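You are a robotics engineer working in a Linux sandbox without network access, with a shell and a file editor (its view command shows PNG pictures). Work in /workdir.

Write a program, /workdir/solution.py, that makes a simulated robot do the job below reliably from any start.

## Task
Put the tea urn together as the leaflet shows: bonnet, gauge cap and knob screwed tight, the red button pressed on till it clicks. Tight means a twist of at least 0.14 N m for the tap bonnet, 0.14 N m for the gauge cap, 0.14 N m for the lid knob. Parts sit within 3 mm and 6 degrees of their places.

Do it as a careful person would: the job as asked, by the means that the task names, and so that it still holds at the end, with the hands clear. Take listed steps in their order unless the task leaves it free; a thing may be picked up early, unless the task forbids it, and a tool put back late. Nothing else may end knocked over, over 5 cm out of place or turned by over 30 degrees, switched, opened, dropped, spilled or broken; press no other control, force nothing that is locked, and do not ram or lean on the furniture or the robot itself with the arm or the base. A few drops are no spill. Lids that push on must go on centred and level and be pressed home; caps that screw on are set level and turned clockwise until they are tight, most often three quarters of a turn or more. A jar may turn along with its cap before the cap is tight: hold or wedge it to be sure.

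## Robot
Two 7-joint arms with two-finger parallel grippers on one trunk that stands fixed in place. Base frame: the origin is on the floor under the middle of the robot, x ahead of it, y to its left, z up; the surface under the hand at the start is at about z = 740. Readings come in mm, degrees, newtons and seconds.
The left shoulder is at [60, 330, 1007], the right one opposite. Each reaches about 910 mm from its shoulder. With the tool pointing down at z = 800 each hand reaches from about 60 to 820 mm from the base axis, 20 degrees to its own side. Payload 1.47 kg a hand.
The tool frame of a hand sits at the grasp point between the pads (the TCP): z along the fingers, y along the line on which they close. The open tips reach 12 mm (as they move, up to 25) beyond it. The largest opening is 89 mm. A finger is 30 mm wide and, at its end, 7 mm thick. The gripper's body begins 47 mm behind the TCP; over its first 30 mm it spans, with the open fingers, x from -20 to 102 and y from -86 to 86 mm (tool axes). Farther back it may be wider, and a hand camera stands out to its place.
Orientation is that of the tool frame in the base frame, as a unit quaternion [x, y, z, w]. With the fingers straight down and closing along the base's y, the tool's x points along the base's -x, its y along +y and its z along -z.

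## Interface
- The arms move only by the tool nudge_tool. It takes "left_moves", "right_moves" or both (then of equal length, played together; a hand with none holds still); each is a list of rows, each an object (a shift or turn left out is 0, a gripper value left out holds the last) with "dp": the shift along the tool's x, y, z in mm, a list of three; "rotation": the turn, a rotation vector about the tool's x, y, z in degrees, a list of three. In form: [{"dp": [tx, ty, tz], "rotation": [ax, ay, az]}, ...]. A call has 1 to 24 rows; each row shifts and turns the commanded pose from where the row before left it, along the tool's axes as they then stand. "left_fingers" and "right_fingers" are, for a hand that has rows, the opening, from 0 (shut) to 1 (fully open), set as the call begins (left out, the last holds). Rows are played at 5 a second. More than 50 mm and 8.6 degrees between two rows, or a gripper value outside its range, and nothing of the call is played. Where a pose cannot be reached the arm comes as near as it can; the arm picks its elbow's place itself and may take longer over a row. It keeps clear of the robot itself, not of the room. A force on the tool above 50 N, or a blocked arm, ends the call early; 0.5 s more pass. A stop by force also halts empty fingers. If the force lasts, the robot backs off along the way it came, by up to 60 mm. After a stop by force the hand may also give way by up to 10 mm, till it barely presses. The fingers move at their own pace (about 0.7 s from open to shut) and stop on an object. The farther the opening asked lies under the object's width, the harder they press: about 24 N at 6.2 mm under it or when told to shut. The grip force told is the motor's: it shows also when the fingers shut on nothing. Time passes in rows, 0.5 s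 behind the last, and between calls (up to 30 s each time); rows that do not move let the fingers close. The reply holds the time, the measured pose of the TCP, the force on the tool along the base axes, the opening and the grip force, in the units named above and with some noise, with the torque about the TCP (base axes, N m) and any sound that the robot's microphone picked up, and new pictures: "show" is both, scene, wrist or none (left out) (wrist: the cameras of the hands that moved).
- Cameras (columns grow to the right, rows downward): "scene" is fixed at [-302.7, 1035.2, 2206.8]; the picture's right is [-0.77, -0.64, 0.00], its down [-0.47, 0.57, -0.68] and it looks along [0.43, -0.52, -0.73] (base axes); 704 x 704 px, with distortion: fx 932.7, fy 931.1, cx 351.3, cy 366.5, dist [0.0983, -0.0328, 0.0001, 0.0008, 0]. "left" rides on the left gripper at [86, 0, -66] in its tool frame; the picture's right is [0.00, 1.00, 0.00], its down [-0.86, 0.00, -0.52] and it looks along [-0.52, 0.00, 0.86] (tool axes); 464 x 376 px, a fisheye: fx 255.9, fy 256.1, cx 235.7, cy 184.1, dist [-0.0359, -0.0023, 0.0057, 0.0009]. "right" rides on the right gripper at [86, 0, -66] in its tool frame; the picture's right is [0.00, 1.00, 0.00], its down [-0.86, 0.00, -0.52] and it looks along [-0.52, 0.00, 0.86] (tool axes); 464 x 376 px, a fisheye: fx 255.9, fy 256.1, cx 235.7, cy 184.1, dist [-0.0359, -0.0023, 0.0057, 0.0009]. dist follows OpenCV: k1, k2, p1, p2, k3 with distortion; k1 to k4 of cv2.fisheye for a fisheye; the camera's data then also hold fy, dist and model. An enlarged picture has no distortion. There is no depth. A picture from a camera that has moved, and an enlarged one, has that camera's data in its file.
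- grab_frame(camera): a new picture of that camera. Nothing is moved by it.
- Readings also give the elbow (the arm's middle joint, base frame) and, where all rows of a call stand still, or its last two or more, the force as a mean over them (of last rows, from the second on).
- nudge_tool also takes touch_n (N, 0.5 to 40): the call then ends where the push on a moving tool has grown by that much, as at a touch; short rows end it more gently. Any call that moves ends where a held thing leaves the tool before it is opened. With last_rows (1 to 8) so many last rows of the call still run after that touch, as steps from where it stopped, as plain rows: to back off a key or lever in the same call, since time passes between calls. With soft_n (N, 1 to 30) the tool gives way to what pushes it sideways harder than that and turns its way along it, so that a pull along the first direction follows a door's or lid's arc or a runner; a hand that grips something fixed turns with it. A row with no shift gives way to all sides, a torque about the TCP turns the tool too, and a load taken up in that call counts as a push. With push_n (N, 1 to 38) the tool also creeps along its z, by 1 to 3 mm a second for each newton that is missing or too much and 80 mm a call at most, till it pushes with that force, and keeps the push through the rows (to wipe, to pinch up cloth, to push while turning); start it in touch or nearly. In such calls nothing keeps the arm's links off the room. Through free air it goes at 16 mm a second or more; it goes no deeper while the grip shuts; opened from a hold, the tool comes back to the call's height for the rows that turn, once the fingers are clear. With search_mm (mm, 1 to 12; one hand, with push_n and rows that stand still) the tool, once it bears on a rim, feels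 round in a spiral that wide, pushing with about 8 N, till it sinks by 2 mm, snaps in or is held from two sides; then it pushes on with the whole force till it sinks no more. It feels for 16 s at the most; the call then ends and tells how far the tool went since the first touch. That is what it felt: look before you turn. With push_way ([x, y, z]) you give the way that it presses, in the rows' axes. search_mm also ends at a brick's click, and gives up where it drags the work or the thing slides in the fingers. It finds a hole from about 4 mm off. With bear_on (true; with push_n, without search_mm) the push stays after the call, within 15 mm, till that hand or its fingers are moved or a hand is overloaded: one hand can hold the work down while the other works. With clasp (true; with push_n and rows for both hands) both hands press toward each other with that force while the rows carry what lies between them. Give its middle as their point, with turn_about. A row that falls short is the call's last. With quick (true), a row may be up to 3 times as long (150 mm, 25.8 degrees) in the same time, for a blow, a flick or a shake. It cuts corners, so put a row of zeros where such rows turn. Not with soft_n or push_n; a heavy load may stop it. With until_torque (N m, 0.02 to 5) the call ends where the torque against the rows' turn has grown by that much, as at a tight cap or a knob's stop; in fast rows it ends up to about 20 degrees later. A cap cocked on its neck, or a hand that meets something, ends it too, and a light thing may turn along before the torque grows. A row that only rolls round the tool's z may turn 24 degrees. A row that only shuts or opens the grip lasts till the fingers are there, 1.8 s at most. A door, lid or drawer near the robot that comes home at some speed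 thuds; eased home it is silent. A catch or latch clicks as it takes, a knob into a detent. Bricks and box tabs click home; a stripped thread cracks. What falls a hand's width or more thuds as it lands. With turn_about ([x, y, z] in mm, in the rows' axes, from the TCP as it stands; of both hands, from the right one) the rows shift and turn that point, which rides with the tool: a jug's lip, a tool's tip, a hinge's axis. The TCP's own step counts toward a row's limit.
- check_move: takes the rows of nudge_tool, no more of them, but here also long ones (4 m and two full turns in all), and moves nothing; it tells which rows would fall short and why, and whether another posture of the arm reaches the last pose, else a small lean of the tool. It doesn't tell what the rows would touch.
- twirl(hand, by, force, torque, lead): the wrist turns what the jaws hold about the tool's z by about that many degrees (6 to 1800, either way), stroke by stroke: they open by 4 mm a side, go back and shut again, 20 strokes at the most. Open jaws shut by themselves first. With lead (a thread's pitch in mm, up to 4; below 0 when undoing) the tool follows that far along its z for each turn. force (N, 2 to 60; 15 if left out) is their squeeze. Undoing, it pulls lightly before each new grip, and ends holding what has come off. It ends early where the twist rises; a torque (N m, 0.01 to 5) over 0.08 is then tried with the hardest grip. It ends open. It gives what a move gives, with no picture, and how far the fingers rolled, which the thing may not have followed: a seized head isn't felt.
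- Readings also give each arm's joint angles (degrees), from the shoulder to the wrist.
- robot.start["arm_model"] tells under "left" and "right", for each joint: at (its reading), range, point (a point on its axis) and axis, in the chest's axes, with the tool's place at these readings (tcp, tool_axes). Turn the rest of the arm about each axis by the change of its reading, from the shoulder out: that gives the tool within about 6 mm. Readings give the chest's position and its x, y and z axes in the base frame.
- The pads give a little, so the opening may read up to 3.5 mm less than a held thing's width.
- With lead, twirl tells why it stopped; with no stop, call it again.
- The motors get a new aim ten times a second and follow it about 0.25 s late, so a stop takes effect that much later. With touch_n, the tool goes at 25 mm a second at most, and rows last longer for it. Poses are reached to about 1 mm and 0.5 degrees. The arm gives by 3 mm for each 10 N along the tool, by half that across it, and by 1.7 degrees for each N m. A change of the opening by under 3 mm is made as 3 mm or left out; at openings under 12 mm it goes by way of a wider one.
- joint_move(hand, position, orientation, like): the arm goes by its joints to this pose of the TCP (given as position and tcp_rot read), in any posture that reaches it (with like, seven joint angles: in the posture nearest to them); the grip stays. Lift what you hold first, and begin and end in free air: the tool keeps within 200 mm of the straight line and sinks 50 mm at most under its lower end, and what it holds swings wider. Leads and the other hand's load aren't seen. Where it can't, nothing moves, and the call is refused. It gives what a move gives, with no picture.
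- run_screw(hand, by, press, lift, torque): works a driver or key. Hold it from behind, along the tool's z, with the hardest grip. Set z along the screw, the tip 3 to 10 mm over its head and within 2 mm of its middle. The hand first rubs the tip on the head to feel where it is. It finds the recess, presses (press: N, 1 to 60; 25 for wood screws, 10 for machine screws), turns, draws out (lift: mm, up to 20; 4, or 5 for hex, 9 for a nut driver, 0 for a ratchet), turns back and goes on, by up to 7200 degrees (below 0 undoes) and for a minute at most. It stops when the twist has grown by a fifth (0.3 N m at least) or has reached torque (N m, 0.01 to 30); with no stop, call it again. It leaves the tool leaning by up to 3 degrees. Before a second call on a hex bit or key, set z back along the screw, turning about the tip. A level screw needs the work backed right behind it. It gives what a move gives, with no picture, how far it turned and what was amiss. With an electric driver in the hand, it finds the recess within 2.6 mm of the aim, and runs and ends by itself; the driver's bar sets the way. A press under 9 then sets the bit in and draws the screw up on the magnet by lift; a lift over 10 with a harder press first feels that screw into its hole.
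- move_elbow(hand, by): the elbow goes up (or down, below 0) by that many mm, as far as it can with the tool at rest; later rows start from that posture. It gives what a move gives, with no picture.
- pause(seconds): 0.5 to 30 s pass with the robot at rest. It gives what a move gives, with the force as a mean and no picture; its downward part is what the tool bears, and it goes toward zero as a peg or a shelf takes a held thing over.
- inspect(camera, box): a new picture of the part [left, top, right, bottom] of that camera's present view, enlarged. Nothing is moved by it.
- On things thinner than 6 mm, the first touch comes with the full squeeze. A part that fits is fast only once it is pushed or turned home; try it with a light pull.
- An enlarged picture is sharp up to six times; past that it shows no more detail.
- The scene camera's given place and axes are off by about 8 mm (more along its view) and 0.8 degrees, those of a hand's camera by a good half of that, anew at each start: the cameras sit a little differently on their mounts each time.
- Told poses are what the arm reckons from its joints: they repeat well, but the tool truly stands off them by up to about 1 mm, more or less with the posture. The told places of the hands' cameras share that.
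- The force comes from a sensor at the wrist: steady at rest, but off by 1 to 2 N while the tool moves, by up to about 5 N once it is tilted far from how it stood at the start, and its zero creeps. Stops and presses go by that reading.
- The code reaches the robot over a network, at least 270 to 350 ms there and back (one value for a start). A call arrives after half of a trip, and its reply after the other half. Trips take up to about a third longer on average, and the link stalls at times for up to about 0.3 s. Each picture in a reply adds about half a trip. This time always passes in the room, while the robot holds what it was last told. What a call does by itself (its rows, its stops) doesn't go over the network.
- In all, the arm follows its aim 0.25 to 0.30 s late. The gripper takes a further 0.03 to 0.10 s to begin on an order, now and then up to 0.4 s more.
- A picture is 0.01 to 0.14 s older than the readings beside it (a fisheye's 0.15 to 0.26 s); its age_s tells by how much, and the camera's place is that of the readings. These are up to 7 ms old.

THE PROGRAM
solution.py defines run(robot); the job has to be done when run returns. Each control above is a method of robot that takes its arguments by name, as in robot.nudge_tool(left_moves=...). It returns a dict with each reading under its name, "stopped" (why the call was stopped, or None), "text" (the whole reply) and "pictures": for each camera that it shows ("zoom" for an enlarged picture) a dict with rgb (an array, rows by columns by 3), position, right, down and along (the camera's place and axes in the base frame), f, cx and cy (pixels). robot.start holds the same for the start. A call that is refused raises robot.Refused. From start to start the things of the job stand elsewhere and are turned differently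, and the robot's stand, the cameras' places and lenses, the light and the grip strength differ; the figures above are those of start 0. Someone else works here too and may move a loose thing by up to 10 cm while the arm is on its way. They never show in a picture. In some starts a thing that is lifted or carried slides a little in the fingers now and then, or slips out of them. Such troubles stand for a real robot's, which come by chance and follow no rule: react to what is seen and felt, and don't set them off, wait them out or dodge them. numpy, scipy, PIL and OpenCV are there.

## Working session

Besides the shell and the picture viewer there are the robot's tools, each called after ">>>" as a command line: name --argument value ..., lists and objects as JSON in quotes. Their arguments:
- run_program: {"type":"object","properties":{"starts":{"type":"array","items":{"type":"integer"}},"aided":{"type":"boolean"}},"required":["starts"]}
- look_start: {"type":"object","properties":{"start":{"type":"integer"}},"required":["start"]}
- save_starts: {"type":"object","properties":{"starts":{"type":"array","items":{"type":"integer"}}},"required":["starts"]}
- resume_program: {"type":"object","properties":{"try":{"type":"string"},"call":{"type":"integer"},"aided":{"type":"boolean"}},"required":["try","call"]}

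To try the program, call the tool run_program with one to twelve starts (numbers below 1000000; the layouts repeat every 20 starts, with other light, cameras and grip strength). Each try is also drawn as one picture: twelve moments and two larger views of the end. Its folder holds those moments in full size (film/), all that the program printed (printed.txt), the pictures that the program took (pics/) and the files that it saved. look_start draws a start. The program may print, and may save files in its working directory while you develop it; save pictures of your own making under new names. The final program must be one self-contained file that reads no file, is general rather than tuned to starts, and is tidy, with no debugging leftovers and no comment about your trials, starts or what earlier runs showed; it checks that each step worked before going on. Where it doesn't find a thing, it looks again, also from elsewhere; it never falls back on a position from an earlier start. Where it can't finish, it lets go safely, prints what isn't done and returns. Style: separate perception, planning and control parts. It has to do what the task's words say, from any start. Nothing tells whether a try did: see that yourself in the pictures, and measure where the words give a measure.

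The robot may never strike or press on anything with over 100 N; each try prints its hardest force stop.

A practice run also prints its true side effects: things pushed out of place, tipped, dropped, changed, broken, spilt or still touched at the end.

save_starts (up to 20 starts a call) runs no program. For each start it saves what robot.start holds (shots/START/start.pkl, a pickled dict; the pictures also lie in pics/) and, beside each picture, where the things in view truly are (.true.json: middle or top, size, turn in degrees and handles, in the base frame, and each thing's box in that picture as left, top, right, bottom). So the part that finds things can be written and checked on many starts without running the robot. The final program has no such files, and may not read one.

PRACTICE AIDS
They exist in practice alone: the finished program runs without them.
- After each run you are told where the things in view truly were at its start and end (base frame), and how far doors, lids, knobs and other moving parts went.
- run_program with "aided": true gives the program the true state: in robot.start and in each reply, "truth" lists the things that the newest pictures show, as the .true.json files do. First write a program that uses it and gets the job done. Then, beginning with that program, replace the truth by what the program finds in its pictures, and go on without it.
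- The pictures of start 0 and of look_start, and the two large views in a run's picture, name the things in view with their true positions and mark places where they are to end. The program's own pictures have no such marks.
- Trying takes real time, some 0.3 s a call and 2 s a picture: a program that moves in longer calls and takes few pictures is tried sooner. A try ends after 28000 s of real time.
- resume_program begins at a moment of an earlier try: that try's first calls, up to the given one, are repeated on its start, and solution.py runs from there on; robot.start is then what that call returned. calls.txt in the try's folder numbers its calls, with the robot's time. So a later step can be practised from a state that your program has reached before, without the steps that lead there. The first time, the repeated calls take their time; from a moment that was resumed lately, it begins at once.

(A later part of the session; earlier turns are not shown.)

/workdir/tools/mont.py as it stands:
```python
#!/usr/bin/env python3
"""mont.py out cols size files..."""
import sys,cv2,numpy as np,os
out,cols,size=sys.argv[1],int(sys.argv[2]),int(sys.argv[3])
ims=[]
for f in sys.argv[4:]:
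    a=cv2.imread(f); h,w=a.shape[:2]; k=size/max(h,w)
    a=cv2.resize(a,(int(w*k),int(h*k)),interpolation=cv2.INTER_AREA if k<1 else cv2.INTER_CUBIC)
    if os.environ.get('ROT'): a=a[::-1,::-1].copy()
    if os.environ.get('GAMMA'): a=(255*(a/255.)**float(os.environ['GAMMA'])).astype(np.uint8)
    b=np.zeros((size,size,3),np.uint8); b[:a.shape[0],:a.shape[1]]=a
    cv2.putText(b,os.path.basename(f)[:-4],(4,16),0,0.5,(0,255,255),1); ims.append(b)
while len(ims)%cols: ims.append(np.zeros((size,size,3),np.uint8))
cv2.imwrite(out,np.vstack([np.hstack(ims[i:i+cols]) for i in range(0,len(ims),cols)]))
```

```bash
cd /workdir; L=runs/036_start114/log.txt; sed -n 454,775p $L | grep -v "^#" | cut -c1-170
```

```text
plan gauge tube right pitch 0 -> 0 yaw 165 -> -160 risk 2 cost 5 tilt 0 final
   fit 38 at [ 600.75 -441.39  745.  ] d [1.25 0.61 0.  ] [0. 0. 0.] sup 0.83
   gap 11.5 21.0 [ 0.   0.1 -0.1]
   carrying ['60/277', '275/134', '275/115']
   nearest 115
   fit 39 at [ 547.36 -114.79 1013.48] d [0.43 0.11 0.18] [-0.17  0.66 -0.  ] sup 0.88
   fit 40 at [ 548.21 -114.65 1015.98] d [-0.42  0.27  2.68] [ 0.   -0.11 -0.  ] sup 0.82
   fit 41 at [ 548.22 -114.39 1016.24] d [-0.1  -0.25  0.25] [-0.17 -0.06 -0.  ] sup 0.89
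   inhand gauge tube 0.88 0.89 [-0.53  0.03  2.93] [-0.17 -0.17 -0.  ]
   askew [-0.19  0.52 -0.  ] slid 2.2
   fit 42 at [559.71   0.81 740.  ] d [-0.31  0.67  0.  ] [0. 0. 0.] sup 0.97
   fit 43 at [559.11   0.81 740.  ] d [-0.76  0.33  0.  ] [0. 0. 0.] sup 1.00
   held [ 546.02 -114.59 1090.97] tilt 0.9
   gate 256.0 (0, 0) False [ 559.52 -109.86  128.09] [-0.1  0.  -0.1]
   gate 125.0 (0, 0) True [ 557.79 -109.22  128.12] [0.1 0.1 0. ]
   gate 125.0 (-1, 0) True [ 558.09 -109.12  128.22] [0.1 0.2 0.2]
   gate 125.0 (1, 0) True [ 556.7  -110.01  128.26] [0.  0.1 0.2]
   gate 125.0 (-0.5, -0.9) True [ 557.44 -108.27  128.04] [0.1 0.3 0.1]
   gate 125.0 (0.5, 0.9) True [ 557.99 -109.12  128.12] [0.  0.1 0. ]
   gate 125.0 (-0.5, 0.9) True [ 558.6  -110.16  128.01] [0.1 0.3 0.2]
   gate 125.0 (0.5, -0.9) True [ 556.86 -109.47  128.25] [0.1 0.2 0.1]
   gate 125.0 (-2, 0) True [ 558.98 -109.12  128.19] [0.  0.3 0. ]
   gate 125.0 (2, 0) True [ 554.84 -110.45  128.13] [0.4 0.2 0.2]
   gate 125.0 (1.5, 0.9) True [ 555.12 -111.24  128.11] [0.3 0.2 0.1]
   gate 125.0 (-1.5, -0.9) True [ 556.52 -108.64  128.13] [0.1 0.2 0.2]
   gate 125.0 (1.5, -0.9) True [ 554.39 -109.4   128.25] [0.2 0.  0.3]
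   gate 125.0 (-1.5, 0.9) True [ 558.36 -108.82  128.1 ] [0.2 0.2 0.5]
   gate 125.0 (0, 1.8) True [ 557.31 -111.06  128.14] [0.  0.  0.2]
   gate 125.0 (0, -1.8) True [ 556.51 -108.13  128.25] [0.2 0.2 0. ]
TROUBLE gauge tube the gauge tube meets something 128 mm above the table
   fit 44 at [ 546.44 -114.14 1013.21] d [-2.31  0.92 -0.09] [ 0.2  -0.44 -0.  ] sup 0.86
   fit 45 at [ 546.16 -113.91 1012.56] d [-2.12  0.61 -0.74] [-0.   -0.28  0.  ] sup 0.88
   fit 46 at [ 546.29 -114.19 1012.76] d [-0.03  0.31  0.2 ] [ 0.19 -0.08 -0.  ] sup 0.89
   inhand gauge tube 0.86 0.89 [-2.15  0.92 -0.54] [ 0.19 -0.36  0.  ]
   askew [-0.14  0.38  0.  ] slid 3.5
   fit 47 at [559.62   0.89 740.  ] d [0.13 0.25 0.  ] [0. 0. 0.] sup 0.97
   fit 48 at [559.02   1.09 740.  ] d [-0.53  0.32  0.  ] [0. 0. 0.] sup 1.00
   held [ 546.8  -114.06 1090.71] tilt 0.4
   gate 256.0 (0, 0) False [ 558.93 -109.63  130.11] [3.3 0.4 0.9]
   gate 125.0 (0, 0) True [ 558.26 -109.19  129.01] [ 1.   0.2 -0.1]
   gate 125.0 (-1, 0) True [ 558.82 -108.56  129.02] [0.8 0.4 0.2]
   gate 125.0 (1, 0) True [ 557.09 -109.29  128.91] [0.7 0.3 0.3]
   gate 125.0 (-0.5, -0.9) True [ 557.62 -108.02  128.93] [0.8 0.5 0. ]
   gate 125.0 (0.5, 0.9) True [ 556.56 -109.95  128.82] [ 1.1 -0.1  0.6]
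   gate 125.0 (-0.5, 0.9) True [ 558.04 -109.66  128.81] [0.9 0.3 0.1]
   gate 125.0 (0.5, -0.9) True [ 556.15 -108.49  128.92] [ 0.6 -0.2  0.5]
   gate 125.0 (-2, 0) True [ 558.86 -107.99  128.93] [ 0.4 -0.2  0.2]
   gate 125.0 (2, 0) True [ 554.83 -109.03  128.94] [0.5 0.1 0.3]
   gate 125.0 (1.5, 0.9) True [ 555.28 -110.69  128.64] [ 0.6 -0.1  0. ]
   gate 125.0 (-1.5, -0.9) True [ 558.05 -107.88  129.03] [ 0.1 -0.1  0.6]
   gate 125.0 (1.5, -0.9) True [ 556.05 -107.67  128.84] [0.  0.  0.3]
   gate 125.0 (-1.5, 0.9) True [ 558.67 -108.76  128.92] [0.1 0.1 0.4]
   gate 125.0 (0, 1.8) True [ 558.33 -110.19  129.01] [0.2 0.  0.2]
   gate 125.0 (0, -1.8) True [ 556.18 -106.75  128.97] [0.  0.1 0.2]
TROUBLE gauge tube the gauge tube meets something 129 mm above the table
   fit 49 at [ 549.64 -114.69 1013.56] d [-1.56  1.23  0.05] [ 0.48  0.41 -0.  ] sup 0.81
   fit 50 at [ 548.87 -114.13 1013.44] d [-1.03  0.43 -0.07] [-0.    0.46  0.  ] sup 0.65
   fit 51 at [ 549.63 -114.66 1013.41] d [-0.54  0.76 -0.04] [0.45 0.08 0.  ] sup 0.87
   inhand gauge tube 0.81 0.87 [-1.57  1.19 -0.1 ] [ 0.45  0.54 -0.  ]
   askew [ 0.01 -0.03 -0.  ] slid 0.9
   fit 52 at [559.56   0.97 740.  ] d [0.27 0.05 0.  ] [0. 0. 0.] sup 0.97
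   fit 53 at [558.89   1.07 740.  ] d [-0.53  0.12  0.  ] [0. 0. 0.] sup 1.00
   held [ 548.87 -114.23 1091.05] tilt 0.7
   gate 256.0 (0, 0) False [ 559.83 -109.2   128.94] [ 2.1 -0.5  1.1]
   gate 125.0 (0, 0) True [ 558.35 -108.95  129.03] [ 2.7  0.9 -0.4]
   gate 125.0 (-1, 0) True [ 560.29 -109.04  129.07] [ 2.8  1.  -0.3]
   gate 125.0 (1, 0) True [ 557.93 -109.81  128.83] [0.7 0.  0. ]
   gate 125.0 (-0.5, -0.9) True [ 558.18 -108.64  129.05] [0.7 0.1 0.1]
   gate 125.0 (0.5, 0.9) True [ 557.56 -109.9   129.03] [ 0.9 -0.3  0.3]
   gate 125.0 (-0.5, 0.9) True [ 558.92 -111.75  129.76] [ 0.8 -0.1  0. ]
   gate 125.0 (0.5, -0.9) True [ 558.43 -110.29  129.24] [ 0.8  0.  -0.3]
   gate 125.0 (-2, 0) True [ 561.66 -108.99  130.64] [1.1 0.2 0. ]
   gate 125.0 (2, 0) True [ 554.54 -109.36  128.98] [ 0.5 -0.3  0.4]
   gate 125.0 (1.5, 0.9) True [ 555.61 -110.52  129.26] [ 0.6 -0.3  0.2]
   gate 125.0 (-1.5, -0.9) True [ 559.31 -108.79  128.95] [0.4 0.3 0.3]
   gate 125.0 (1.5, -0.9) True [ 557.17 -108.68  128.84] [0.5 0.4 0.5]
   gate 125.0 (-1.5, 0.9) True [ 560.21 -109.3   129.06] [ 0.5 -0.5  0.3]
   gate 125.0 (0, 1.8) True [ 559.86 -110.9   128.96] [ 0.2 -0.3  0.3]
   gate 125.0 (0, -1.8) True [ 556.86 -106.81  128.88] [ 0.5 -0.7  0.4]
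   pull False 135.16469257346898 [ 1.6 -1.8 -1.7]
TROUBLE gauge tube the gauge tube meets something 129 mm above the table
   carrying ['275/132', '60/271', '60/409', '85/444']
   nearest 109
   fit 54 at [ 601.4  -442.67  824.37] d [-0.66  1.55  0.03] [ 0.52  0.17 -0.  ] sup 0.78
   fit 55 at [ 586.81 -437.53  827.93] d [14.77  0.39  3.58] [ 0.   -6.23 -0.  ] sup 0.64
   fit 56 at [ 583.97 -439.32  828.29] d [2.3  2.46 0.11] [ 1.08 -0.88  0.  ] sup 0.60
   inhand gauge tube 0.78 0.60 [17.04  2.85  3.94] [ 1.08 -7.11  0.06]
   askew [0.05 0.17 0.  ] slid 0.8
   gate 35.0 (0, 0) True [ 601.01 -441.63    6.56] [-0.3  0.2  0.5]
   set down [ 601.01 -441.63  746.56] stopped in row 5 (right hand): the force on the tool changed by as much as was asked; the commanded pose now lies on the row's line,
plan gauge tube right pitch 0 -> 0 yaw 165 -> -160 risk 2 cost 5 tilt 0 final
   fit 57 at [ 599.94 -440.27  745.  ] d [ 1.39 -1.04  0.  ] [0. 0. 0.] sup 0.79
   gap 11.5 21.2 [-0.3  0.3  0.1]
   carrying ['60/277', '275/134', '275/115']
   nearest 115
   fit 58 at [ 547.23 -114.14 1013.21] d [-0.44 -0.29  0.01] [ 0.11 -0.1   0.  ] sup 0.88
   fit 59 at [ 548.02 -113.69 1015.73] d [-1.35 -0.44  2.52] [-0.    0.22  0.  ] sup 0.80
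   fit 60 at [ 548.15 -113.78 1016.05] d [-0.09  0.13  0.32] [ 0.12 -0.09 -0.  ] sup 0.82
   inhand gauge tube 0.88 0.82 [-1.43 -0.31  2.85] [ 0.12  0.13 -0.  ]
   askew [ 0.19 -0.54  0.  ] slid 0.7
   fit 61 at [559.45   0.26 740.  ] d [ 0.3  -0.75  0.  ] [0. 0. 0.] sup 0.97
   fit 62 at [558.86   0.27 740.  ] d [-0.44 -0.37  0.  ] [0. 0. 0.] sup 1.00
   held [ 547.23 -114.42 1090.71] tilt 0.2
   gate 256.0 (0, 0) False [ 559.69 -109.69  128.32] [-0.2  0.1  0.1]
   gate 125.0 (0, 0) False [ 558.32 -109.58  118.91] [-0.3  0.2 -0.1]
   fit 63 at [ 558.61 -109.13  855.84] d [-0.24  0.41 -0.16] [0. 0. 0.] sup 0.77
CHECK gauge tube [-0.24  0.41 -0.16] 0.77
=== state 513 gauge cap cpu 55
```

```bash
cd /workdir; L=runs/036_start114/log.txt; sed -n 470,510p $L | cut -c1-330; sed -n 755,772p $L | cut -c1-260
```

```text
#311 585s nudge r 1  p [ 547.  -114.4 1179.2] yaw -160.2 f [ 0.   0.1 -0.5] m [-0.03  0.01 -0.02] gap 11.5 21.0 q 22 18 3 58 -1 104 5 
#312 586s nudge r 1  p [ 547.  -114.4 1179.3] yaw -160.2 f [ 0.1  0.2 -0.5] m [-0.04  0.03 -0.01] gap 11.5 21.3 q 22 18 3 58 -1 104 5 
#313 inspect right 
   fit 39 at [ 547.36 -114.79 1013.48] d [0.43 0.11 0.18] [-0.17  0.66 -0.  ] sup 0.88
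   fit 40 at [ 548.21 -114.65 1015.98] d [-0.42  0.27  2.68] [ 0.   -0.11 -0.  ] sup 0.82
   fit 41 at [ 548.22 -114.39 1016.24] d [-0.1  -0.25  0.25] [-0.17 -0.06 -0.  ] sup 0.89
   inhand gauge tube 0.88 0.89 [-0.53  0.03  2.93] [-0.17 -0.17 -0.  ]
   askew [-0.19  0.52 -0.  ] slid 2.2
   fit 42 at [559.71   0.81 740.  ] d [-0.31  0.67  0.  ] [0. 0. 0.] sup 0.97
   fit 43 at [559.11   0.81 740.  ] d [-0.76  0.33  0.  ] [0. 0. 0.] sup 1.00
   held [ 546.02 -114.59 1090.97] tilt 0.9
#314 589s nudge r 2  p [ 561.6 -108.5 1173. ] yaw -160.2 f [-0.4  0.5 -0.3] m [-0.09 -0.05 -0.02] gap 11.5 20.9 q 22 24 3 51 -1 106 5 
#315 595s nudge r 24 {'touch_n': 3.5} p [ 561.8 -108.6 1094.5] yaw -160.2 f [ 0.5  0.2 -0.4] m [-0.03  0.08 -0.02] gap 11.5 20.8 q 21 16 3 76 -1 89 5 
#316 599s nudge r 16 {'touch_n': 3.5} p [ 561.3 -109.1 1039.3] yaw -160.2 f [-0.3  0.1 -0.8] m [-0.05  0.   -0.02] gap 11.5 21.1 q 21 14 3 87 -1 79 5 STOP in row 16 (right hand): touch; 's line, as far along as the tool got
#317 600s nudge r 3 {'touch_n': 3.5} p [ 561.2 -109.  1033.9] yaw -160.2 f [-0.1  0.  -0.1] m [-0.03  0.03 -0.02] gap 11.5 20.7 q 21 14 3 88 -1 78 5 
   gate 256.0 (0, 0) False [ 559.52 -109.86  128.09] [-0.1  0.  -0.1]
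#318 602s nudge r 10 {'touch_n': 3.5} p [ 561.1 -109.  1033.9] yaw -160.2 f [0.1 0.1 0.2] m [-0.04  0.01 -0.02] gap 11.5 20.9 q 21 14 3 88 -1 78 5 STOP in row 5 (right hand): touch; 's line, as far along as the tool got
#319 604s nudge r 9 {'touch_n': 3.5} p [ 561.5 -109.  1033.9] yaw -160.2 f [0.1 0.3 0. ] m [-0.03  0.02 -0.02] gap 11.5 20.6 q 21 15 3 87 0 79 4 STOP in row 4 (right hand): touch; 's line, as far along as the tool got
#320 606s nudge r 9 {'touch_n': 3.5} p [ 561.6 -109.  1033.9] yaw -160.2 f [0.1 0.1 0. ] m [-0.01  0.01 -0.02] gap 11.5 21.3 q 21 15 3 87 0 79 4 STOP in row 4 (right hand): touch; 's line, as far along as the tool got
   gate 125.0 (0, 0) True [ 557.79 -109.22  128.12] [0.1 0.1 0. ]
#321 607s nudge r 1  p [ 561.4 -109.  1035.9] yaw -160.2 f [ 0.   0.2 -0.4] m [-0.04  0.01 -0.02] gap 11.5 20.7 q 21 15 3 87 0 80 4 
#322 609s nudge r 10 {'touch_n': 3.5} p [ 561.9 -108.9 1034. ] yaw -160.2 f [0.1 0.1 0.1] m [-0.03  0.02 -0.03] gap 11.5 21.0 q 21 15 3 87 0 79 4 STOP in row 6 (right hand): touch; 's line, as far along as the tool got
#323 611s nudge r 10 {'touch_n': 3.5} p [ 561.9 -108.9 1034. ] yaw -160.2 f [0.1 0.2 0.2] m [-0.04  0.   -0.02] gap 11.5 20.6 q 21 15 3 87 0 79 4 STOP in row 4 (right hand): touch; 's line, as far along as the tool got
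   gate 125.0 (-1, 0) True [ 558.09 -109.12  128.22] [0.1 0.2 0.2]
#324 612s nudge r 1  p [ 561.6 -109.1 1036. ] yaw -160.2 f [-0.1  0.1 -0.4] m [-0.02  0.   -0.02] gap 11.5 21.0 q 21 15 3 87 0 80 4 
#325 614s nudge r 10 {'touch_n': 3.5} p [ 561.7 -108.9 1034. ] yaw -160.2 f [0.  0.2 0.2] m [-0.04 -0.01 -0.02] gap 11.5 20.9 q 21 15 3 86 -1 80 4 STOP in row 4 (right hand): touch; 's line, as far along as the tool got
#326 616s nudge r 10 {'touch_n': 3.5} p [ 561.7 -108.9 1034. ] yaw -160.2 f [0.  0.1 0.2] m [-0.03 -0.01 -0.02] gap 11.5 20.7 q 21 16 3 86 -1 80 4 STOP in row 5 (right hand): touch; 's line, as far along as the tool got
   gate 125.0 (1, 0) True [ 556.7  -110.01  128.26] [0.  0.1 0.2]
#327 617s nudge r 1  p [ 561.9 -108.8 1035.8] yaw -160.2 f [ 0.1  0.3 -0.3] m [-0.06  0.04 -0.02] gap 11.5 20.6 q 21 16 3 86 -1 80 4 
#328 618s nudge r 10 {'touch_n': 3.5} p [ 561.6 -109.3 1033.8] yaw -160.2 f [0.2 0.3 0.2] m [-0.04 -0.03 -0.02] gap 11.5 20.7 q 21 15 3 87 0 79 4 STOP in row 5 (right hand): touch; 's line, as far along as the tool got
#329 620s nudge r 10 {'touch_n': 3.5} p [ 561.8 -109.3 1033.8] yaw -160.2 f [0.1 0.3 0.1] m [-0.03 -0.03 -0.02] gap 11.5 21.2 q 21 15 3 87 0 79 4 STOP in row 5 (right hand): touch; 's line, as far along as the tool got
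   gate 125.0 (-0.5, -0.9) True [ 557.44 -108.27  128.04] [0.1 0.3 0.1]
#330 622s nudge r 1  p [ 561.9 -109.4 1035.8] yaw -160.2 f [ 0.   0.3 -0.5] m [-0.05  0.02 -0.02] gap 11.5 21.0 q 21 15 3 86 0 80 4 
#331 623s nudge r 10 {'touch_n': 3.5} p [ 561.8 -108.9 1033.9] yaw -160.2 f [-0.1  0.   0. ] m [-0.04 -0.01 -0.02] gap 11.5 21.1 q 21 15 3 87 -1 79 4 STOP in row 5 (right hand): touch; 's line, as far along as the tool got
#332 625s nudge r 10 {'touch_n': 3.5} p [ 561.8 -108.9 1033.9] yaw -160.2 f [0.  0.1 0. ] m [-0.03  0.   -0.02] gap 11.5 20.7 q 21 15 3 87 -1 79 4 STOP in row 5 (right hand): touch; 's line, as far along as the tool got
   gate 125.0 (0.5, 0.9) True [ 557.99 -109.12  128.12] [0.  0.1 0. ]
#333 627s nudge r 1  p [ 561.7 -108.9 1036.2] yaw -160.2 f [ 0.1 -0.4 -0.1] m [ 0.05  0.03 -0.03] gap 11.5 20.9 q 21 15 3 86 -1 80 5 
#334 628s nudge r 10 {'touch_n': 3.5} p [ 561.6 -108.7 1033.8] yaw -160.2 f [0.  0.2 0.1] m [-0.03 -0.01 -0.02] gap 11.5 20.4 q 21 15 3 87 -1 79 5 STOP in row 3 (right hand): touch; 's line, as far along as the tool got
#335 630s nudge r 10 {'touch_n': 3.5} p [ 561.2 -108.8 1033.8] yaw -160.2 f [0.1 0.3 0.2] m [-0.03 -0.02 -0.02] gap 11.5 20.6 q 21 15 3 87 -1 79 5 STOP in row 5 (right hand): touch; 's line, as far along as the tool got
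   gate 125.0 (-0.5, 0.9) True [ 558.6  -110.16  128.01] [0.1 0.3 0.2]
#336 631s nudge r 1  p [ 561.2 -108.9 1036. ] yaw -160.2 f [ 0.   0.1 -0.3] m [-0.02  0.01 -0.02] gap 11.5 21.2 q 21 15 3 87 -1 80 5 
#506 inspect right 
   fit 58 at [ 547.23 -114.14 1013.21] d [-0.44 -0.29  0.01] [ 0.11 -0.1   0.  ] sup 0.88
   fit 59 at [ 548.02 -113.69 1015.73] d [-1.35 -0.44  2.52] [-0.    0.22  0.  ] sup 0.80
   fit 60 at [ 548.15 -113.78 1016.05] d [-0.09  0.13  0.32] [ 0.12 -0.09 -0.  ] sup 0.82
   inhand gauge tube 0.88 0.82 [-1.43 -0.31  2.85] [ 0.12  0.13 -0.  ]
   askew [ 0.19 -0.54  0.  ] slid 0.7
   fit 61 at [559.45   0.26 740.  ] d [ 0.3  -0.75  0.  ] [0. 0. 0.] sup 0.97
   fit 62 at [558.86   0.27 740.  ] d [-0.44 -0.37  0.  ] [0. 0. 0.] sup 1.00
   held [ 547.23 -114.42 1090.71] tilt 0.2
#507 924s nudge r 1  p [ 558.2 -110.2 1172.6] yaw -160.4 f [-0.3  0.4 -0.4] m [-0.06 -0.03 -0.02] gap 11.5 20.7 q 22 21 2 55 -1 104 5 
#508 930s nudge r 24 {'touch_n': 3.5} p [ 557.9 -109.4 1099.7] yaw -160.3 f [-0.2  0.2 -0.1] m [-0.03 -0.02 -0.02] gap 11.5 20.5 q 22 14 3 77 -1 88 5 
#509 934s nudge r 17 {'touch_n': 3.5} p [ 557.8 -109.6 1034.2] yaw -160.3 f [-0.2  0.1  0.1] m [-0.01 -0.02 -0.02] gap 11.5 21.0 q 22 13 3 90 -1 77 5 
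   gate 256.0 (0, 0) False [ 559.69 -109.69  128.32] [-0.2  0.1  0.1]
#510 937s nudge r 10 {'touch_n': 3.5} p [ 558.5 -109.8 1024.8] yaw -160.3 f [-0.3  0.2 -0.1] m [-0.03 -0.04 -0.02] gap 11.5 21.6 q 21 14 3 90 0 76 4 
   gate 125.0 (0, 0) False [ 558.32 -109.58  118.91] [-0.3  0.2 -0.1]
#511 938s nudge r 1 {'right_fingers': 0.23} p [ 558.5 -109.8 1025.1] yaw -160.3 f [-0.3  0.2  0.1] m [-0.03 -0.04 -0.01] gap 19.5 0.3 q 21 14 3 90 0 76 4 
#512 941s nudge r 10  p [ 557.9 -109.8 1172.7] yaw -160.3 f [-0.4  0.3 -0.2] m [-0.04 -0.04 -0.02] gap 19.5 0.1 q 22 22 3 54 -1 105 5 
#513 inspect right 
```

```bash
cd /workdir; L=runs/036_start114/log.txt; sed -n 455,469p $L | cut -c1-200; echo; sed -n 548,566p $L | grep "^#" | cut -c1-200; echo; sed -n 627,650p $L | grep "^#" | cut -c1-200; echo; sed -n 708,754p $L | grep "^#" | cut -c1-200; grep -h "gate 125.0" runs/0[23]*/log.txt | grep True | awk '{print}' | cut -c1-90 | grep -v "12[89]\.[0-9]*\]" | head -30; ls runs/036_start114/pics | wc -l; ls runs/036_start114/fit_313* runs/036_start114/fit_506*
```

```text
#300 566s nudge r 3  p [ 420.1    0.2 1061.9] yaw -10.1 f [ 0.1  0.1 -0.7] m [-0.03 -0.01 -0.02] gap 29.5 0.1 q 41 -3 5 107 -8 71 -122 
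#301 570s joint r 0  p [ 599.  -442.  1059.3] yaw 164.8 f [-0.1  0.4 -0.4] m [-0.07  0.01 -0.02] gap 29.5 0.0 q -11 15 -1 83 0 82 3 
#302 571s nudge r 3  p [ 599.7 -441.9  950.8] yaw 165.1 f [-0.6  0.3  0.1] m [-0.05 -0.08 -0.02] gap 29.5 0.0 q -10 16 -2 99 1 65 3 
#303 grab_frame right 
   fit 38 at [ 600.75 -441.39  745.  ] d [1.25 0.61 0.  ] [0. 0. 0.] sup 0.83
#304 575s nudge r 10 {'touch_n': 4.0} p [ 600.8 -441.2  911. ] yaw 165.1 f [ 0.1  0.2 -0.3] m [-0.03  0.02 -0.01] gap 29.5 0.1 q -10 19 -2 102 1 59 3 
#305 576s nudge r 1 {'right_fingers': 0.0} p [ 600.8 -441.2  911. ] yaw 165.1 f [ 0.   0.1 -0.1] m [-0.03  0.02 -0.01] gap 11.5 21.0 q -10 19 -2 102 1 59 3 
   gap 11.5 21.0 [ 0.   0.1 -0.1]
#306 578s nudge r 3  p [ 600.5 -441.1  950.4] yaw 165.1 f [ 0.   0.2 -0.8] m [-0.03  0.01 -0.02] gap 11.5 21.0 q -10 16 -2 99 1 65 3 
   carrying ['60/277', '275/134', '275/115']
   nearest 115
#307 579s nudge r 1  p [ 600.8 -441.3  965.8] yaw 165.1 f [-0.1  0.2 -0.4] m [-0.04  0.   -0.03] gap 11.5 20.6 q -10 16 -2 97 1 67 3 
#308 581s joint r 0  p [ 619.1 -269.2  965.8] yaw -177.4 f [-0.1  0.1 -0.7] m [-0.01 -0.01 -0.02] gap 11.5 20.8 q 6 18 1 94 0 68 4 
#309 583s joint r 0  p [ 562.1 -133.7 1181.6] yaw -162.6 f [-0.6  0.2 -0.6] m [-0.03 -0.08 -0.02] gap 11.5 20.1 q 20 21 2 54 -1 105 4 
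#310 584s joint r 0  p [ 546.5 -114.4 1181.8] yaw -160.2 f [ 0.  -0.1 -0.5] m [ 0.01  0.   -0.02] gap 11.5 20.6 q 22 19 3 57 -1 104 5 

#364 679s nudge r 10  p [ 562.5 -109.2 1171.8] yaw -160.2 f [ 0.   0.2 -0.7] m [-0.03  0.01 -0.02] gap 11.5 21.1 q 21 25 4 48 -1 108 5 
#365 680s nudge r 1  p [ 546.3 -115.1 1179.1] yaw -160.2 f [ 0.   0.2 -0.5] m [-0.04  0.02 -0.02] gap 11.5 21.1 q 21 19 4 57 -1 105 5 
#366 inspect right 
#367 683s nudge r 1  p [ 558.5 -110.2 1171.8] yaw -160.2 f [ 0.   0.4 -0.6] m [-0.06  0.01 -0.02] gap 11.5 21.1 q 21 22 4 53 -1 105 5 
#368 688s nudge r 24 {'touch_n': 3.5} p [ 557.9 -109.8 1094.6] yaw -160.2 f [-0.1  0.2 -0.4] m [-0.03 -0.01 -0.02] gap 11.5 21.4 q 20 15 4 77 -1 89 4 
#369 693s nudge r 16 {'touch_n': 3.5} p [ 558.1 -110.  1037. ] yaw -160.2 f [ 0.6  0.  -0.5] m [-0.05 -0.07 -0.02] gap 11.5 21.2 q 20 13 4 89 -1 78 5 STOP in row 16 (right hand): touch; 's line, as fa
#370 694s nudge r 3 {'touch_n': 3.5} p [ 558.1 -110.1 1036. ] yaw -160.3 f [3.3 0.4 0.9] m [-0.02 -0.13 -0.02] gap 11.5 20.7 q 20 14 4 89 -1 78 5 
#371 696s nudge r 10 {'touch_n': 3.5} p [ 558.4 -110.2 1034.9] yaw -160.3 f [0.8 0.2 0.3] m [-0.03  0.   -0.02] gap 11.5 20.9 q 20 14 4 88 0 78 4 STOP in row 6 (right hand): touch; 's line, as far alo
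#372 698s nudge r 9 {'touch_n': 3.5} p [ 558.2 -110.2 1034.9] yaw -160.4 f [ 1.   0.2 -0.1] m [-0.02 -0.01 -0.02] gap 11.5 20.6 q 20 14 4 89 -1 78 5 STOP in row 2 (right hand): touch; 's line, as far 

#418 771s nudge r 10  p [ 559.1 -112.  1172.4] yaw -160.2 f [ 0.2 -0.1 -0.5] m [ 0.    0.06 -0.03] gap 11.5 20.9 q 20 23 5 52 0 106 4 
#419 772s nudge r 1  p [ 547.4 -116.6 1179.9] yaw -160.2 f [-0.3  0.1  0. ] m [-0.01 -0.02 -0.03] gap 11.5 20.4 q 20 19 5 56 -1 105 5 
#420 773s pause r 0 {'seconds': 0.5} p [ 547.6 -116.6 1179.8] yaw -160.2 f [-0.2  0.3 -0.3] m [-0.05 -0.01 -0.03] gap 11.5 20.9 q 20 19 5 56 -1 105 5 
#421 774s nudge r 1  p [ 546.6 -114.6 1179.4] yaw -160.2 f [-0.1  0.3 -0.4] m [-0.04 -0.01 -0.03] gap 11.5 20.7 q 20 19 5 57 -2 105 5 
#422 inspect right 
#423 777s nudge r 1  p [ 557.9 -109.9 1172.6] yaw -160.2 f [ 0.   0.2 -0.4] m [-0.03  0.01 -0.02] gap 11.5 20.6 q 20 23 5 52 -1 106 5 
#424 783s nudge r 24 {'touch_n': 3.5} p [ 557.7 -109.4 1095.2] yaw -160.2 f [-0.2 -0.1 -0.2] m [ 0.   -0.03 -0.02] gap 11.5 20.5 q 19 15 5 77 -1 89 5 
#425 787s nudge r 16 {'touch_n': 3.5} p [ 557.8 -110.  1043.3] yaw -160.2 f [ 1.   0.1 -0.7] m [-0.04 -0.05 -0.02] gap 11.5 21.2 q 19 14 5 87 -1 80 4 STOP in row 15 (right hand): touch; 's line, as fa
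#426 789s nudge r 4 {'touch_n': 3.5} p [ 558.2 -109.5 1034.8] yaw -160.2 f [ 2.1 -0.5  1.1] m [-0.04 -0.11 -0.02] gap 11.5 20.8 q 19 14 5 88 -1 78 5 
#427 791s nudge r 10 {'touch_n': 3.5} p [ 558.4 -109.8 1034.8] yaw -160.2 f [1.2 0.  0.8] m [-0.1  -0.1  -0.03] gap 11.5 20.9 q 19 14 5 88 0 79 4 STOP in row 6 (right hand): touch; 's line, as far alo
#428 793s nudge r 10 {'touch_n': 3.5} p [ 558.2 -110.  1034.9] yaw -160.2 f [ 2.7  0.9 -0.4] m [-0.01 -0.14 -0.02] gap 11.5 20.6 q 19 14 5 88 0 79 4 STOP in row 6 (right hand): touch; 's line, as far 
#429 794s nudge r 1  p [ 557.9 -110.4 1036.2] yaw -160.2 f [ 3.7  0.2 -1.5] m [-0.03 -0.15 -0.02] gap 11.5 21.0 q 19 14 5 88 0 79 4 
#430 796s nudge r 10 {'touch_n': 3.5} p [ 557.5 -110.3 1035. ] yaw -160.3 f [ 3.3  1.2 -0.5] m [-0.02 -0.12 -0.02] gap 11.5 21.3 q 19 13 5 89 0 78 4 STOP in row 5 (right hand): touch; 's line, as far 
#431 798s nudge r 11 {'touch_n': 3.5} p [ 557.2 -110.6 1034.9] yaw -160.3 f [ 2.8  1.  -0.3] m [-0.02 -0.12 -0.02] gap 11.5 20.5 q 19 13 5 90 -1 78 5 STOP in row 5 (right hand): touch; 's line, as far

#476 867s nudge r 1  p [ 558.  -110.5 1036. ] yaw -159.6 f [ 1.7 -1.5 -1.5] m [-0.15 -0.08 -0.02] gap 11.5 20.5 q 18 14 6 88 0 79 3 
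#477 869s nudge r 5 {'touch_n': 4.0} p [ 557.7 -110.7 1041. ] yaw -159.6 f [ 1.6 -1.8 -1.7] m [-0.17 -0.09 -0.03] gap 11.5 20.7 q 18 14 6 87 0 80 3 
#478 872s nudge r 6 {'touch_n': 4.0} p [ 557.7 -110.5 1038.2] yaw -159.6 f [ 1.1 -2.   1.3] m [-0.19 -0.05 -0.02] gap 11.5 20.9 q 18 14 6 88 0 80 3 
#479 874s nudge r 9  p [ 558.  -110.1 1171.2] yaw -159.5 f [-0.2  0.3 -0.4] m [-0.05 -0.02 -0.02] gap 11.5 21.1 q 19 23 6 52 0 106 4 
#480 876s nudge r 1  p [ 557.9 -110.1 1182.1] yaw -159.6 f [-0.1  0.   0. ] m [-0.01 -0.01 -0.02] gap 11.5 21.1 q 19 25 6 47 -1 109 4 
#481 877s joint r 0  p [ 571.7 -132.1 1181. ] yaw -162.6 f [ 0.2  0.2 -0.2] m [-0.05  0.04 -0.01] gap 11.5 21.0 q 18 26 5 45 -1 110 5 
#482 879s joint r 0  p [ 618.2 -264.4  965.7] yaw -177.0 f [-0.2  0.3 -0.2] m [-0.05 -0.01 -0.02] gap 11.5 20.7 q 7 18 -1 93 1 69 3 
#483 881s joint r 0  p [ 611.4 -403.3  965.4] yaw 168.8 f [-0.3  0.2 -0.1] m [-0.02 -0.04 -0.02] gap 11.5 20.7 q -7 17 -1 95 1 68 3 
#484 882s joint r 0  p [ 600.  -439.4  989.9] yaw 165.4 f [-0.1  0.3 -0.4] m [-0.04  0.01 -0.03] gap 11.5 20.6 q -10 16 -2 93 1 72 2 
#485 884s nudge r 1  p [ 599.5 -441.3  990.2] yaw 164.9 f [-0.2  0.3 -0.2] m [-0.05 -0.03 -0.03] gap 11.5 21.2 q -10 16 -3 93 2 72 2 
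#486 inspect right 
#487 891s nudge r 24 {'touch_n': 3.5} p [ 598.9 -441.3  917. ] yaw 164.9 f [-0.3  0.3 -0.2] m [-0.04 -0.02 -0.02] gap 11.5 21.2 q -10 19 -2 101 2 61 2 
#488 894s nudge r 10 {'touch_n': 3.5} p [ 599.2 -441.4  912.4] yaw 164.9 f [0.  0.2 0.3] m [-0.07 -0.06 -0.02] gap 11.5 20.6 q -10 19 -2 102 2 60 2 STOP in row 9 (right hand): touch; 's line, as far a
#489 896s nudge r 6 {'touch_n': 3.5} p [ 599.6 -441.5  912.4] yaw 164.8 f [-0.3  0.2  0.5] m [-0.06  0.   -0.02] gap 11.5 20.8 q -10 19 -2 101 2 61 2 STOP in row 5 (right hand): touch; 's line, as far
#490 897s nudge r 1 {'right_fingers': 0.17} p [ 599.2 -440.8  912.3] yaw 164.8 f [-0.2  0.3 -0.1] m [-0.04 -0.02 -0.02] gap 15.5 0.1 q -10 19 -2 102 2 61 2 
#491 898s nudge r 1 {'right_fingers': 0.36} p [ 599.3 -440.9  912.3] yaw 164.8 f [-0.3  0.2  0. ] m [-0.03 -0.03 -0.02] gap 31.5 0.1 q -10 19 -2 102 2 61 2 
#492 901s nudge r 6  p [ 598.7 -441.3  990.4] yaw 164.8 f [-0.2  0.1 -0.3] m [-0.03 -0.02 -0.03] gap 31.5 0.0 q -10 16 -3 93 2 72 2 
#493 904s nudge r 2  p [ 599.  -441.  1059.7] yaw 164.8 f [-0.4  0.  -0.4] m [ 0.01 -0.05 -0.03] gap 31.5 0.0 q -10 16 -3 82 2 84 2 
#494 905s joint r 0  p [ 600.9 -441.5 1059.5] yaw 164.9 f [-0.3  0.3  0. ] m [-0.05 -0.03 -0.03] gap 31.5 0.1 q -9 15 -3 83 1 82 3 
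#495 906s nudge r 3  p [ 601.2 -441.7  951.5] yaw 164.9 f [-0.1  0.3  0.3] m [-0.04  0.   -0.02] gap 31.5 0.1 q -9 17 -3 98 1 65 3 
#496 grab_frame right 
#497 910s nudge r 10 {'touch_n': 4.0} p [ 599.7 -439.9  911.1] yaw 164.9 f [-0.3  0.2  0.1] m [-0.04 -0.04 -0.01] gap 31.5 0.0 q -9 18 -3 103 1 59 3 
#498 912s nudge r 1 {'right_fingers': 0.0} p [ 599.6 -439.9  910.9] yaw 164.9 f [-0.3  0.3  0.1] m [-0.04 -0.04 -0.01] gap 11.5 21.2 q -9 18 -3 103 1 59 3 
#499 913s nudge r 3  p [ 599.6 -440.3  951. ] yaw 164.9 f [-0.1  0.3 -0.6] m [-0.04  0.   -0.03] gap 11.5 20.8 q -9 16 -3 99 1 65 3 
#500 914s nudge r 1  p [ 599.8 -439.7  965.4] yaw 164.9 f [ 0.   0.4 -0.6] m [-0.06  0.   -0.02] gap 11.5 20.4 q -9 16 -3 97 1 67 3 
#501 916s joint r 0  p [ 618.1 -268.9  965.9] yaw -177.7 f [-0.4  0.3 -0.4] m [-0.02 -0.05 -0.02] gap 11.5 21.1 q 6 18 0 95 0 68 4 
#502 918s joint r 0  p [ 560.4 -132.4 1181.3] yaw -162.9 f [-0.5  0.6  0.1] m [-0.08 -0.06 -0.03] gap 11.5 20.8 q 20 20 2 55 0 105 4 
#503 919s joint r 0  p [ 545.8 -114.4 1180.8] yaw -160.3 f [-0.2  0.1 -0.4] m [-0.02 -0.02 -0.02] gap 11.5 21.4 q 22 18 2 58 -1 104 5 
#504 920s nudge r 1  p [ 545.7 -114.3 1179.1] yaw -160.3 f [-0.3  0.3 -0.1] m [-0.04 -0.04 -0.02] gap 11.5 21.2 q 22 18 2 58 -1 104 5 
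#505 921s nudge r 1  p [ 545.8 -114.2 1179.1] yaw -160.3 f [-0.3  0.3 -0.2] m [-0.03 -0.03 -0.02] gap 11.5 21.2 q 22 18 2 58 -1 104 5 
   gate 125.0 (0, 0) True [559.98 -58.99 127.63] [-0.5  1.2  0.6]
   gate 125.0 (-1, 0) True [559.03 -59.87 125.72] [-0.2  1.8 -0.4]
   gate 125.0 (1, 0) True [559.89 -58.59 127.83] [-0.2  1.2  0.5]
   gate 125.0 (0, 0) True [460.56 -11.29 127.1 ] [ 0.9 -0.6 -0.1]
   gate 125.0 (-1, 0) True [461.4   -9.39 127.  ] [ 0.7 -0.7  0. ]
   gate 125.0 (1, 0) True [460.19 -11.   126.84] [ 0.8 -0.3 -0.1]
   gate 125.0 (-0.5, -0.9) True [459.12  -9.94 127.44] [ 0.8 -0.8  0.1]
   gate 125.0 (0.5, 0.9) True [460.34 -11.76 126.96] [ 0.7 -0.3  0. ]
   gate 125.0 (-0.5, 0.9) True [461.58 -11.36 126.58] [ 0.4 -0.3  0. ]
   gate 125.0 (0.5, -0.9) True [460.68 -10.16 126.22] [ 0.8 -0.1  0.1]
   gate 125.0 (-2, 0) True [461.24 -10.07 127.34] [ 2.3 -0.1  0.9]
   gate 125.0 (2, 0) True [459.1  -12.1  126.62] [ 0.9 -0.4 -0.1]
   gate 125.0 (1.5, 0.9) True [459.87 -11.93 126.48] [ 1.4 -0.1 -0.2]
   gate 125.0 (-1.5, -0.9) True [461.19  -8.75 126.66] [ 1.1 -0.2 -0.3]
   gate 125.0 (1.5, -0.9) True [459.32 -10.69 126.78] [ 0.6 -0.3 -0.2]
   gate 125.0 (-1.5, 0.9) True [462.31 -10.55 126.37] [ 0.9 -0.6 -0.1]
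   gate 125.0 (0, 1.8) True [461.71 -11.75 126.53] [ 0.4 -0.4 -0.2]
   gate 125.0 (0, -1.8) True [459.27  -9.17 126.64] [ 1.2 -0.1 -0.3]
   gate 125.0 (0, 0) True [460.68 -10.41 128.5 ] [ 0.3 -0.1  0.2]
   gate 125.0 (1, 0) True [459.48 -10.78 128.7 ] [ 1.3 -0.4 -0.2]
   gate 125.0 (-2, 0) True [462.5   -8.94 128.3 ] [ 0.7  0.1 -0.2]
   gate 125.0 (0, 1.8) True [462.51 -11.34 128.1 ] [0.6 0.  0.1]
   gate 125.0 (1.5, -0.9) True [457.17 -10.98 128.6 ] [ 0.9 -0.8  0. ]
   gate 125.0 (0, 0) True [ 459.78 -110.96  127.04] [ 0.5  0.3 -0.3]
   gate 125.0 (-1, 0) True [ 461.25 -110.15  126.99] [ 0.6  0.  -0.7]
   gate 125.0 (1, 0) True [ 460.   -110.5   127.16] [ 0.5  0.  -0.7]
   gate 125.0 (-0.5, -0.9) True [ 459.51 -109.05  127.31] [ 0.6  0.1 -0.7]
   gate 125.0 (0.5, 0.9) True [ 460.03 -111.21  127.03] [ 0.1  0.3 -0.8]
   gate 125.0 (-0.5, 0.9) True [ 461.26 -110.84  127.05] [ 0.3  0.4 -0.2]
   gate 125.0 (0.5, -0.9) True [ 459.59 -109.83  127.21] [ 0.3  0.  -0.6]
246
runs/036_start114/fit_313_39.jpg
runs/036_start114/fit_313_39.pkl
runs/036_start114/fit_313_40.jpg
runs/036_start114/fit_313_40.pkl
runs/036_start114/fit_313_41.jpg
runs/036_start114/fit_313_41.pkl
runs/036_start114/fit_313_42.jpg
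runs/036_start114/fit_313_42.pkl
runs/036_start114/fit_313_43.jpg
runs/036_start114/fit_313_43.pkl
runs/036_start114/fit_506_58.jpg
runs/036_start114/fit_506_58.pkl
runs/036_start114/fit_506_59.jpg
runs/036_start114/fit_506_59.pkl
runs/036_start114/fit_506_60.jpg
runs/036_start114/fit_506_60.pkl
runs/036_start114/fit_506_61.jpg
runs/036_start114/fit_506_61.pkl
runs/036_start114/fit_506_62.jpg
runs/036_start114/fit_506_62.pkl
```

```bash
cd /workdir; for f in runs/0[23]*/log.txt; do n=$(grep "gate 125.0" $f | grep -c True); if [ $n -gt 0 ]; then echo $f $n $(grep "gate 125.0" $f | tail -n 1 | cut -c1-80) $(grep "plan gauge tube" $f | tail -n 1 | cut -c1-70); fi; done | head -30; grep -l "gate 125.0" runs/0[23]*/log.txt | wc -l; python3 tools/mont.py /tmp/m.png 3 520 runs/036_start114/fit_313_39.jpg runs/036_start114/fit_313_42.jpg runs/036_start114/fit_313_43.jpg runs/036_start114/fit_506_58.jpg runs/036_start114/fit_506_61.jpg runs/036_start114/fit_506_62.jpg
```

```text
runs/020_start22/log.txt 3 gate 125.0 (-0.5, -0.9) False [560.77 -59.92 119.72] [0.9 3.6 0.7] plan gauge tube right pitch 12 yaw -180 -> 80 risk 2 cost 11 spot None
runs/022_start30/log.txt 45 gate 125.0 (0, -1.8) True [457.27 -8. 128.53] [ 1.1 -0.7 -0.1] plan gauge tube right pitch 46 -> 45 yaw -80 -> 130 risk 16 cost 36 ti
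runs/022_start36/log.txt 75 gate 125.0 (0, -1.8) True [ 459.29 -108.87 126.64] [ 0.1 -0.2 -1. ] plan gauge tube right pitch 45 -> 45 yaw 60 -> 130 risk 14 cost 34 til
runs/022_start37/log.txt 15 gate 125.0 (0, -1.8) True [ 459.27 -109.31 127.24] [ 0.7 -0.5 0.4] plan gauge tube right pitch 45 -> 45 yaw -131 -> 130 risk 14 cost 34 t
runs/024_start25/log.txt 15 gate 125.0 (0, 0) False [461.08 -59.89 118.55] [-0.5 0. -0.4] plan gauge tube right pitch 45 -> 45 yaw -159 -> 130 risk 4 cost 24 ti
runs/025_start55/log.txt 15 gate 125.0 (0, -1.8) True [562.21 -61.54 127.86] [-0.7 1.4 0.2] plan gauge tube right pitch 20 -> 20 yaw 115 -> -155 risk 29 cost 35 t
runs/025_start61/log.txt 1 gate 125.0 (-1, 0) False [ 611.85 -159.89 120.59] [-3.1 -1.8 1.2] plan gauge tube right pitch 24 -> 24 yaw -27 -> 80 risk 9 cost 22 tilt
runs/025_start62/log.txt 15 gate 125.0 (0, 0) False [559.18 -58.67 119.32] [0.4 0.2 0.3] plan gauge tube right pitch 0 -> 0 yaw 180 -> -160 risk 2 cost 13 tilt
runs/027_start71/log.txt 6 gate 125.0 (0.5, -0.9) False [ 508.4 -160.76 118.76] [ 2.4 -0.7 0.6] plan gauge tube right pitch 0 -> 0 yaw 165 -> -160 risk 2 cost 4 tilt
runs/027_start73/log.txt 15 gate 125.0 (0, 0) False [ 558.74 -160.82 118.76] [ 0. 0.2 -0.1] plan gauge tube right pitch 0 -> 0 yaw 165 -> -120 risk 6 cost 9 tilt
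runs/036_start114/log.txt 45 gate 125.0 (0, 0) False [ 558.32 -109.58 118.91] [-0.3 0.2 -0.1] plan gauge tube right pitch 0 -> 0 yaw 165 -> -160 risk 2 cost 5 tilt
95
```

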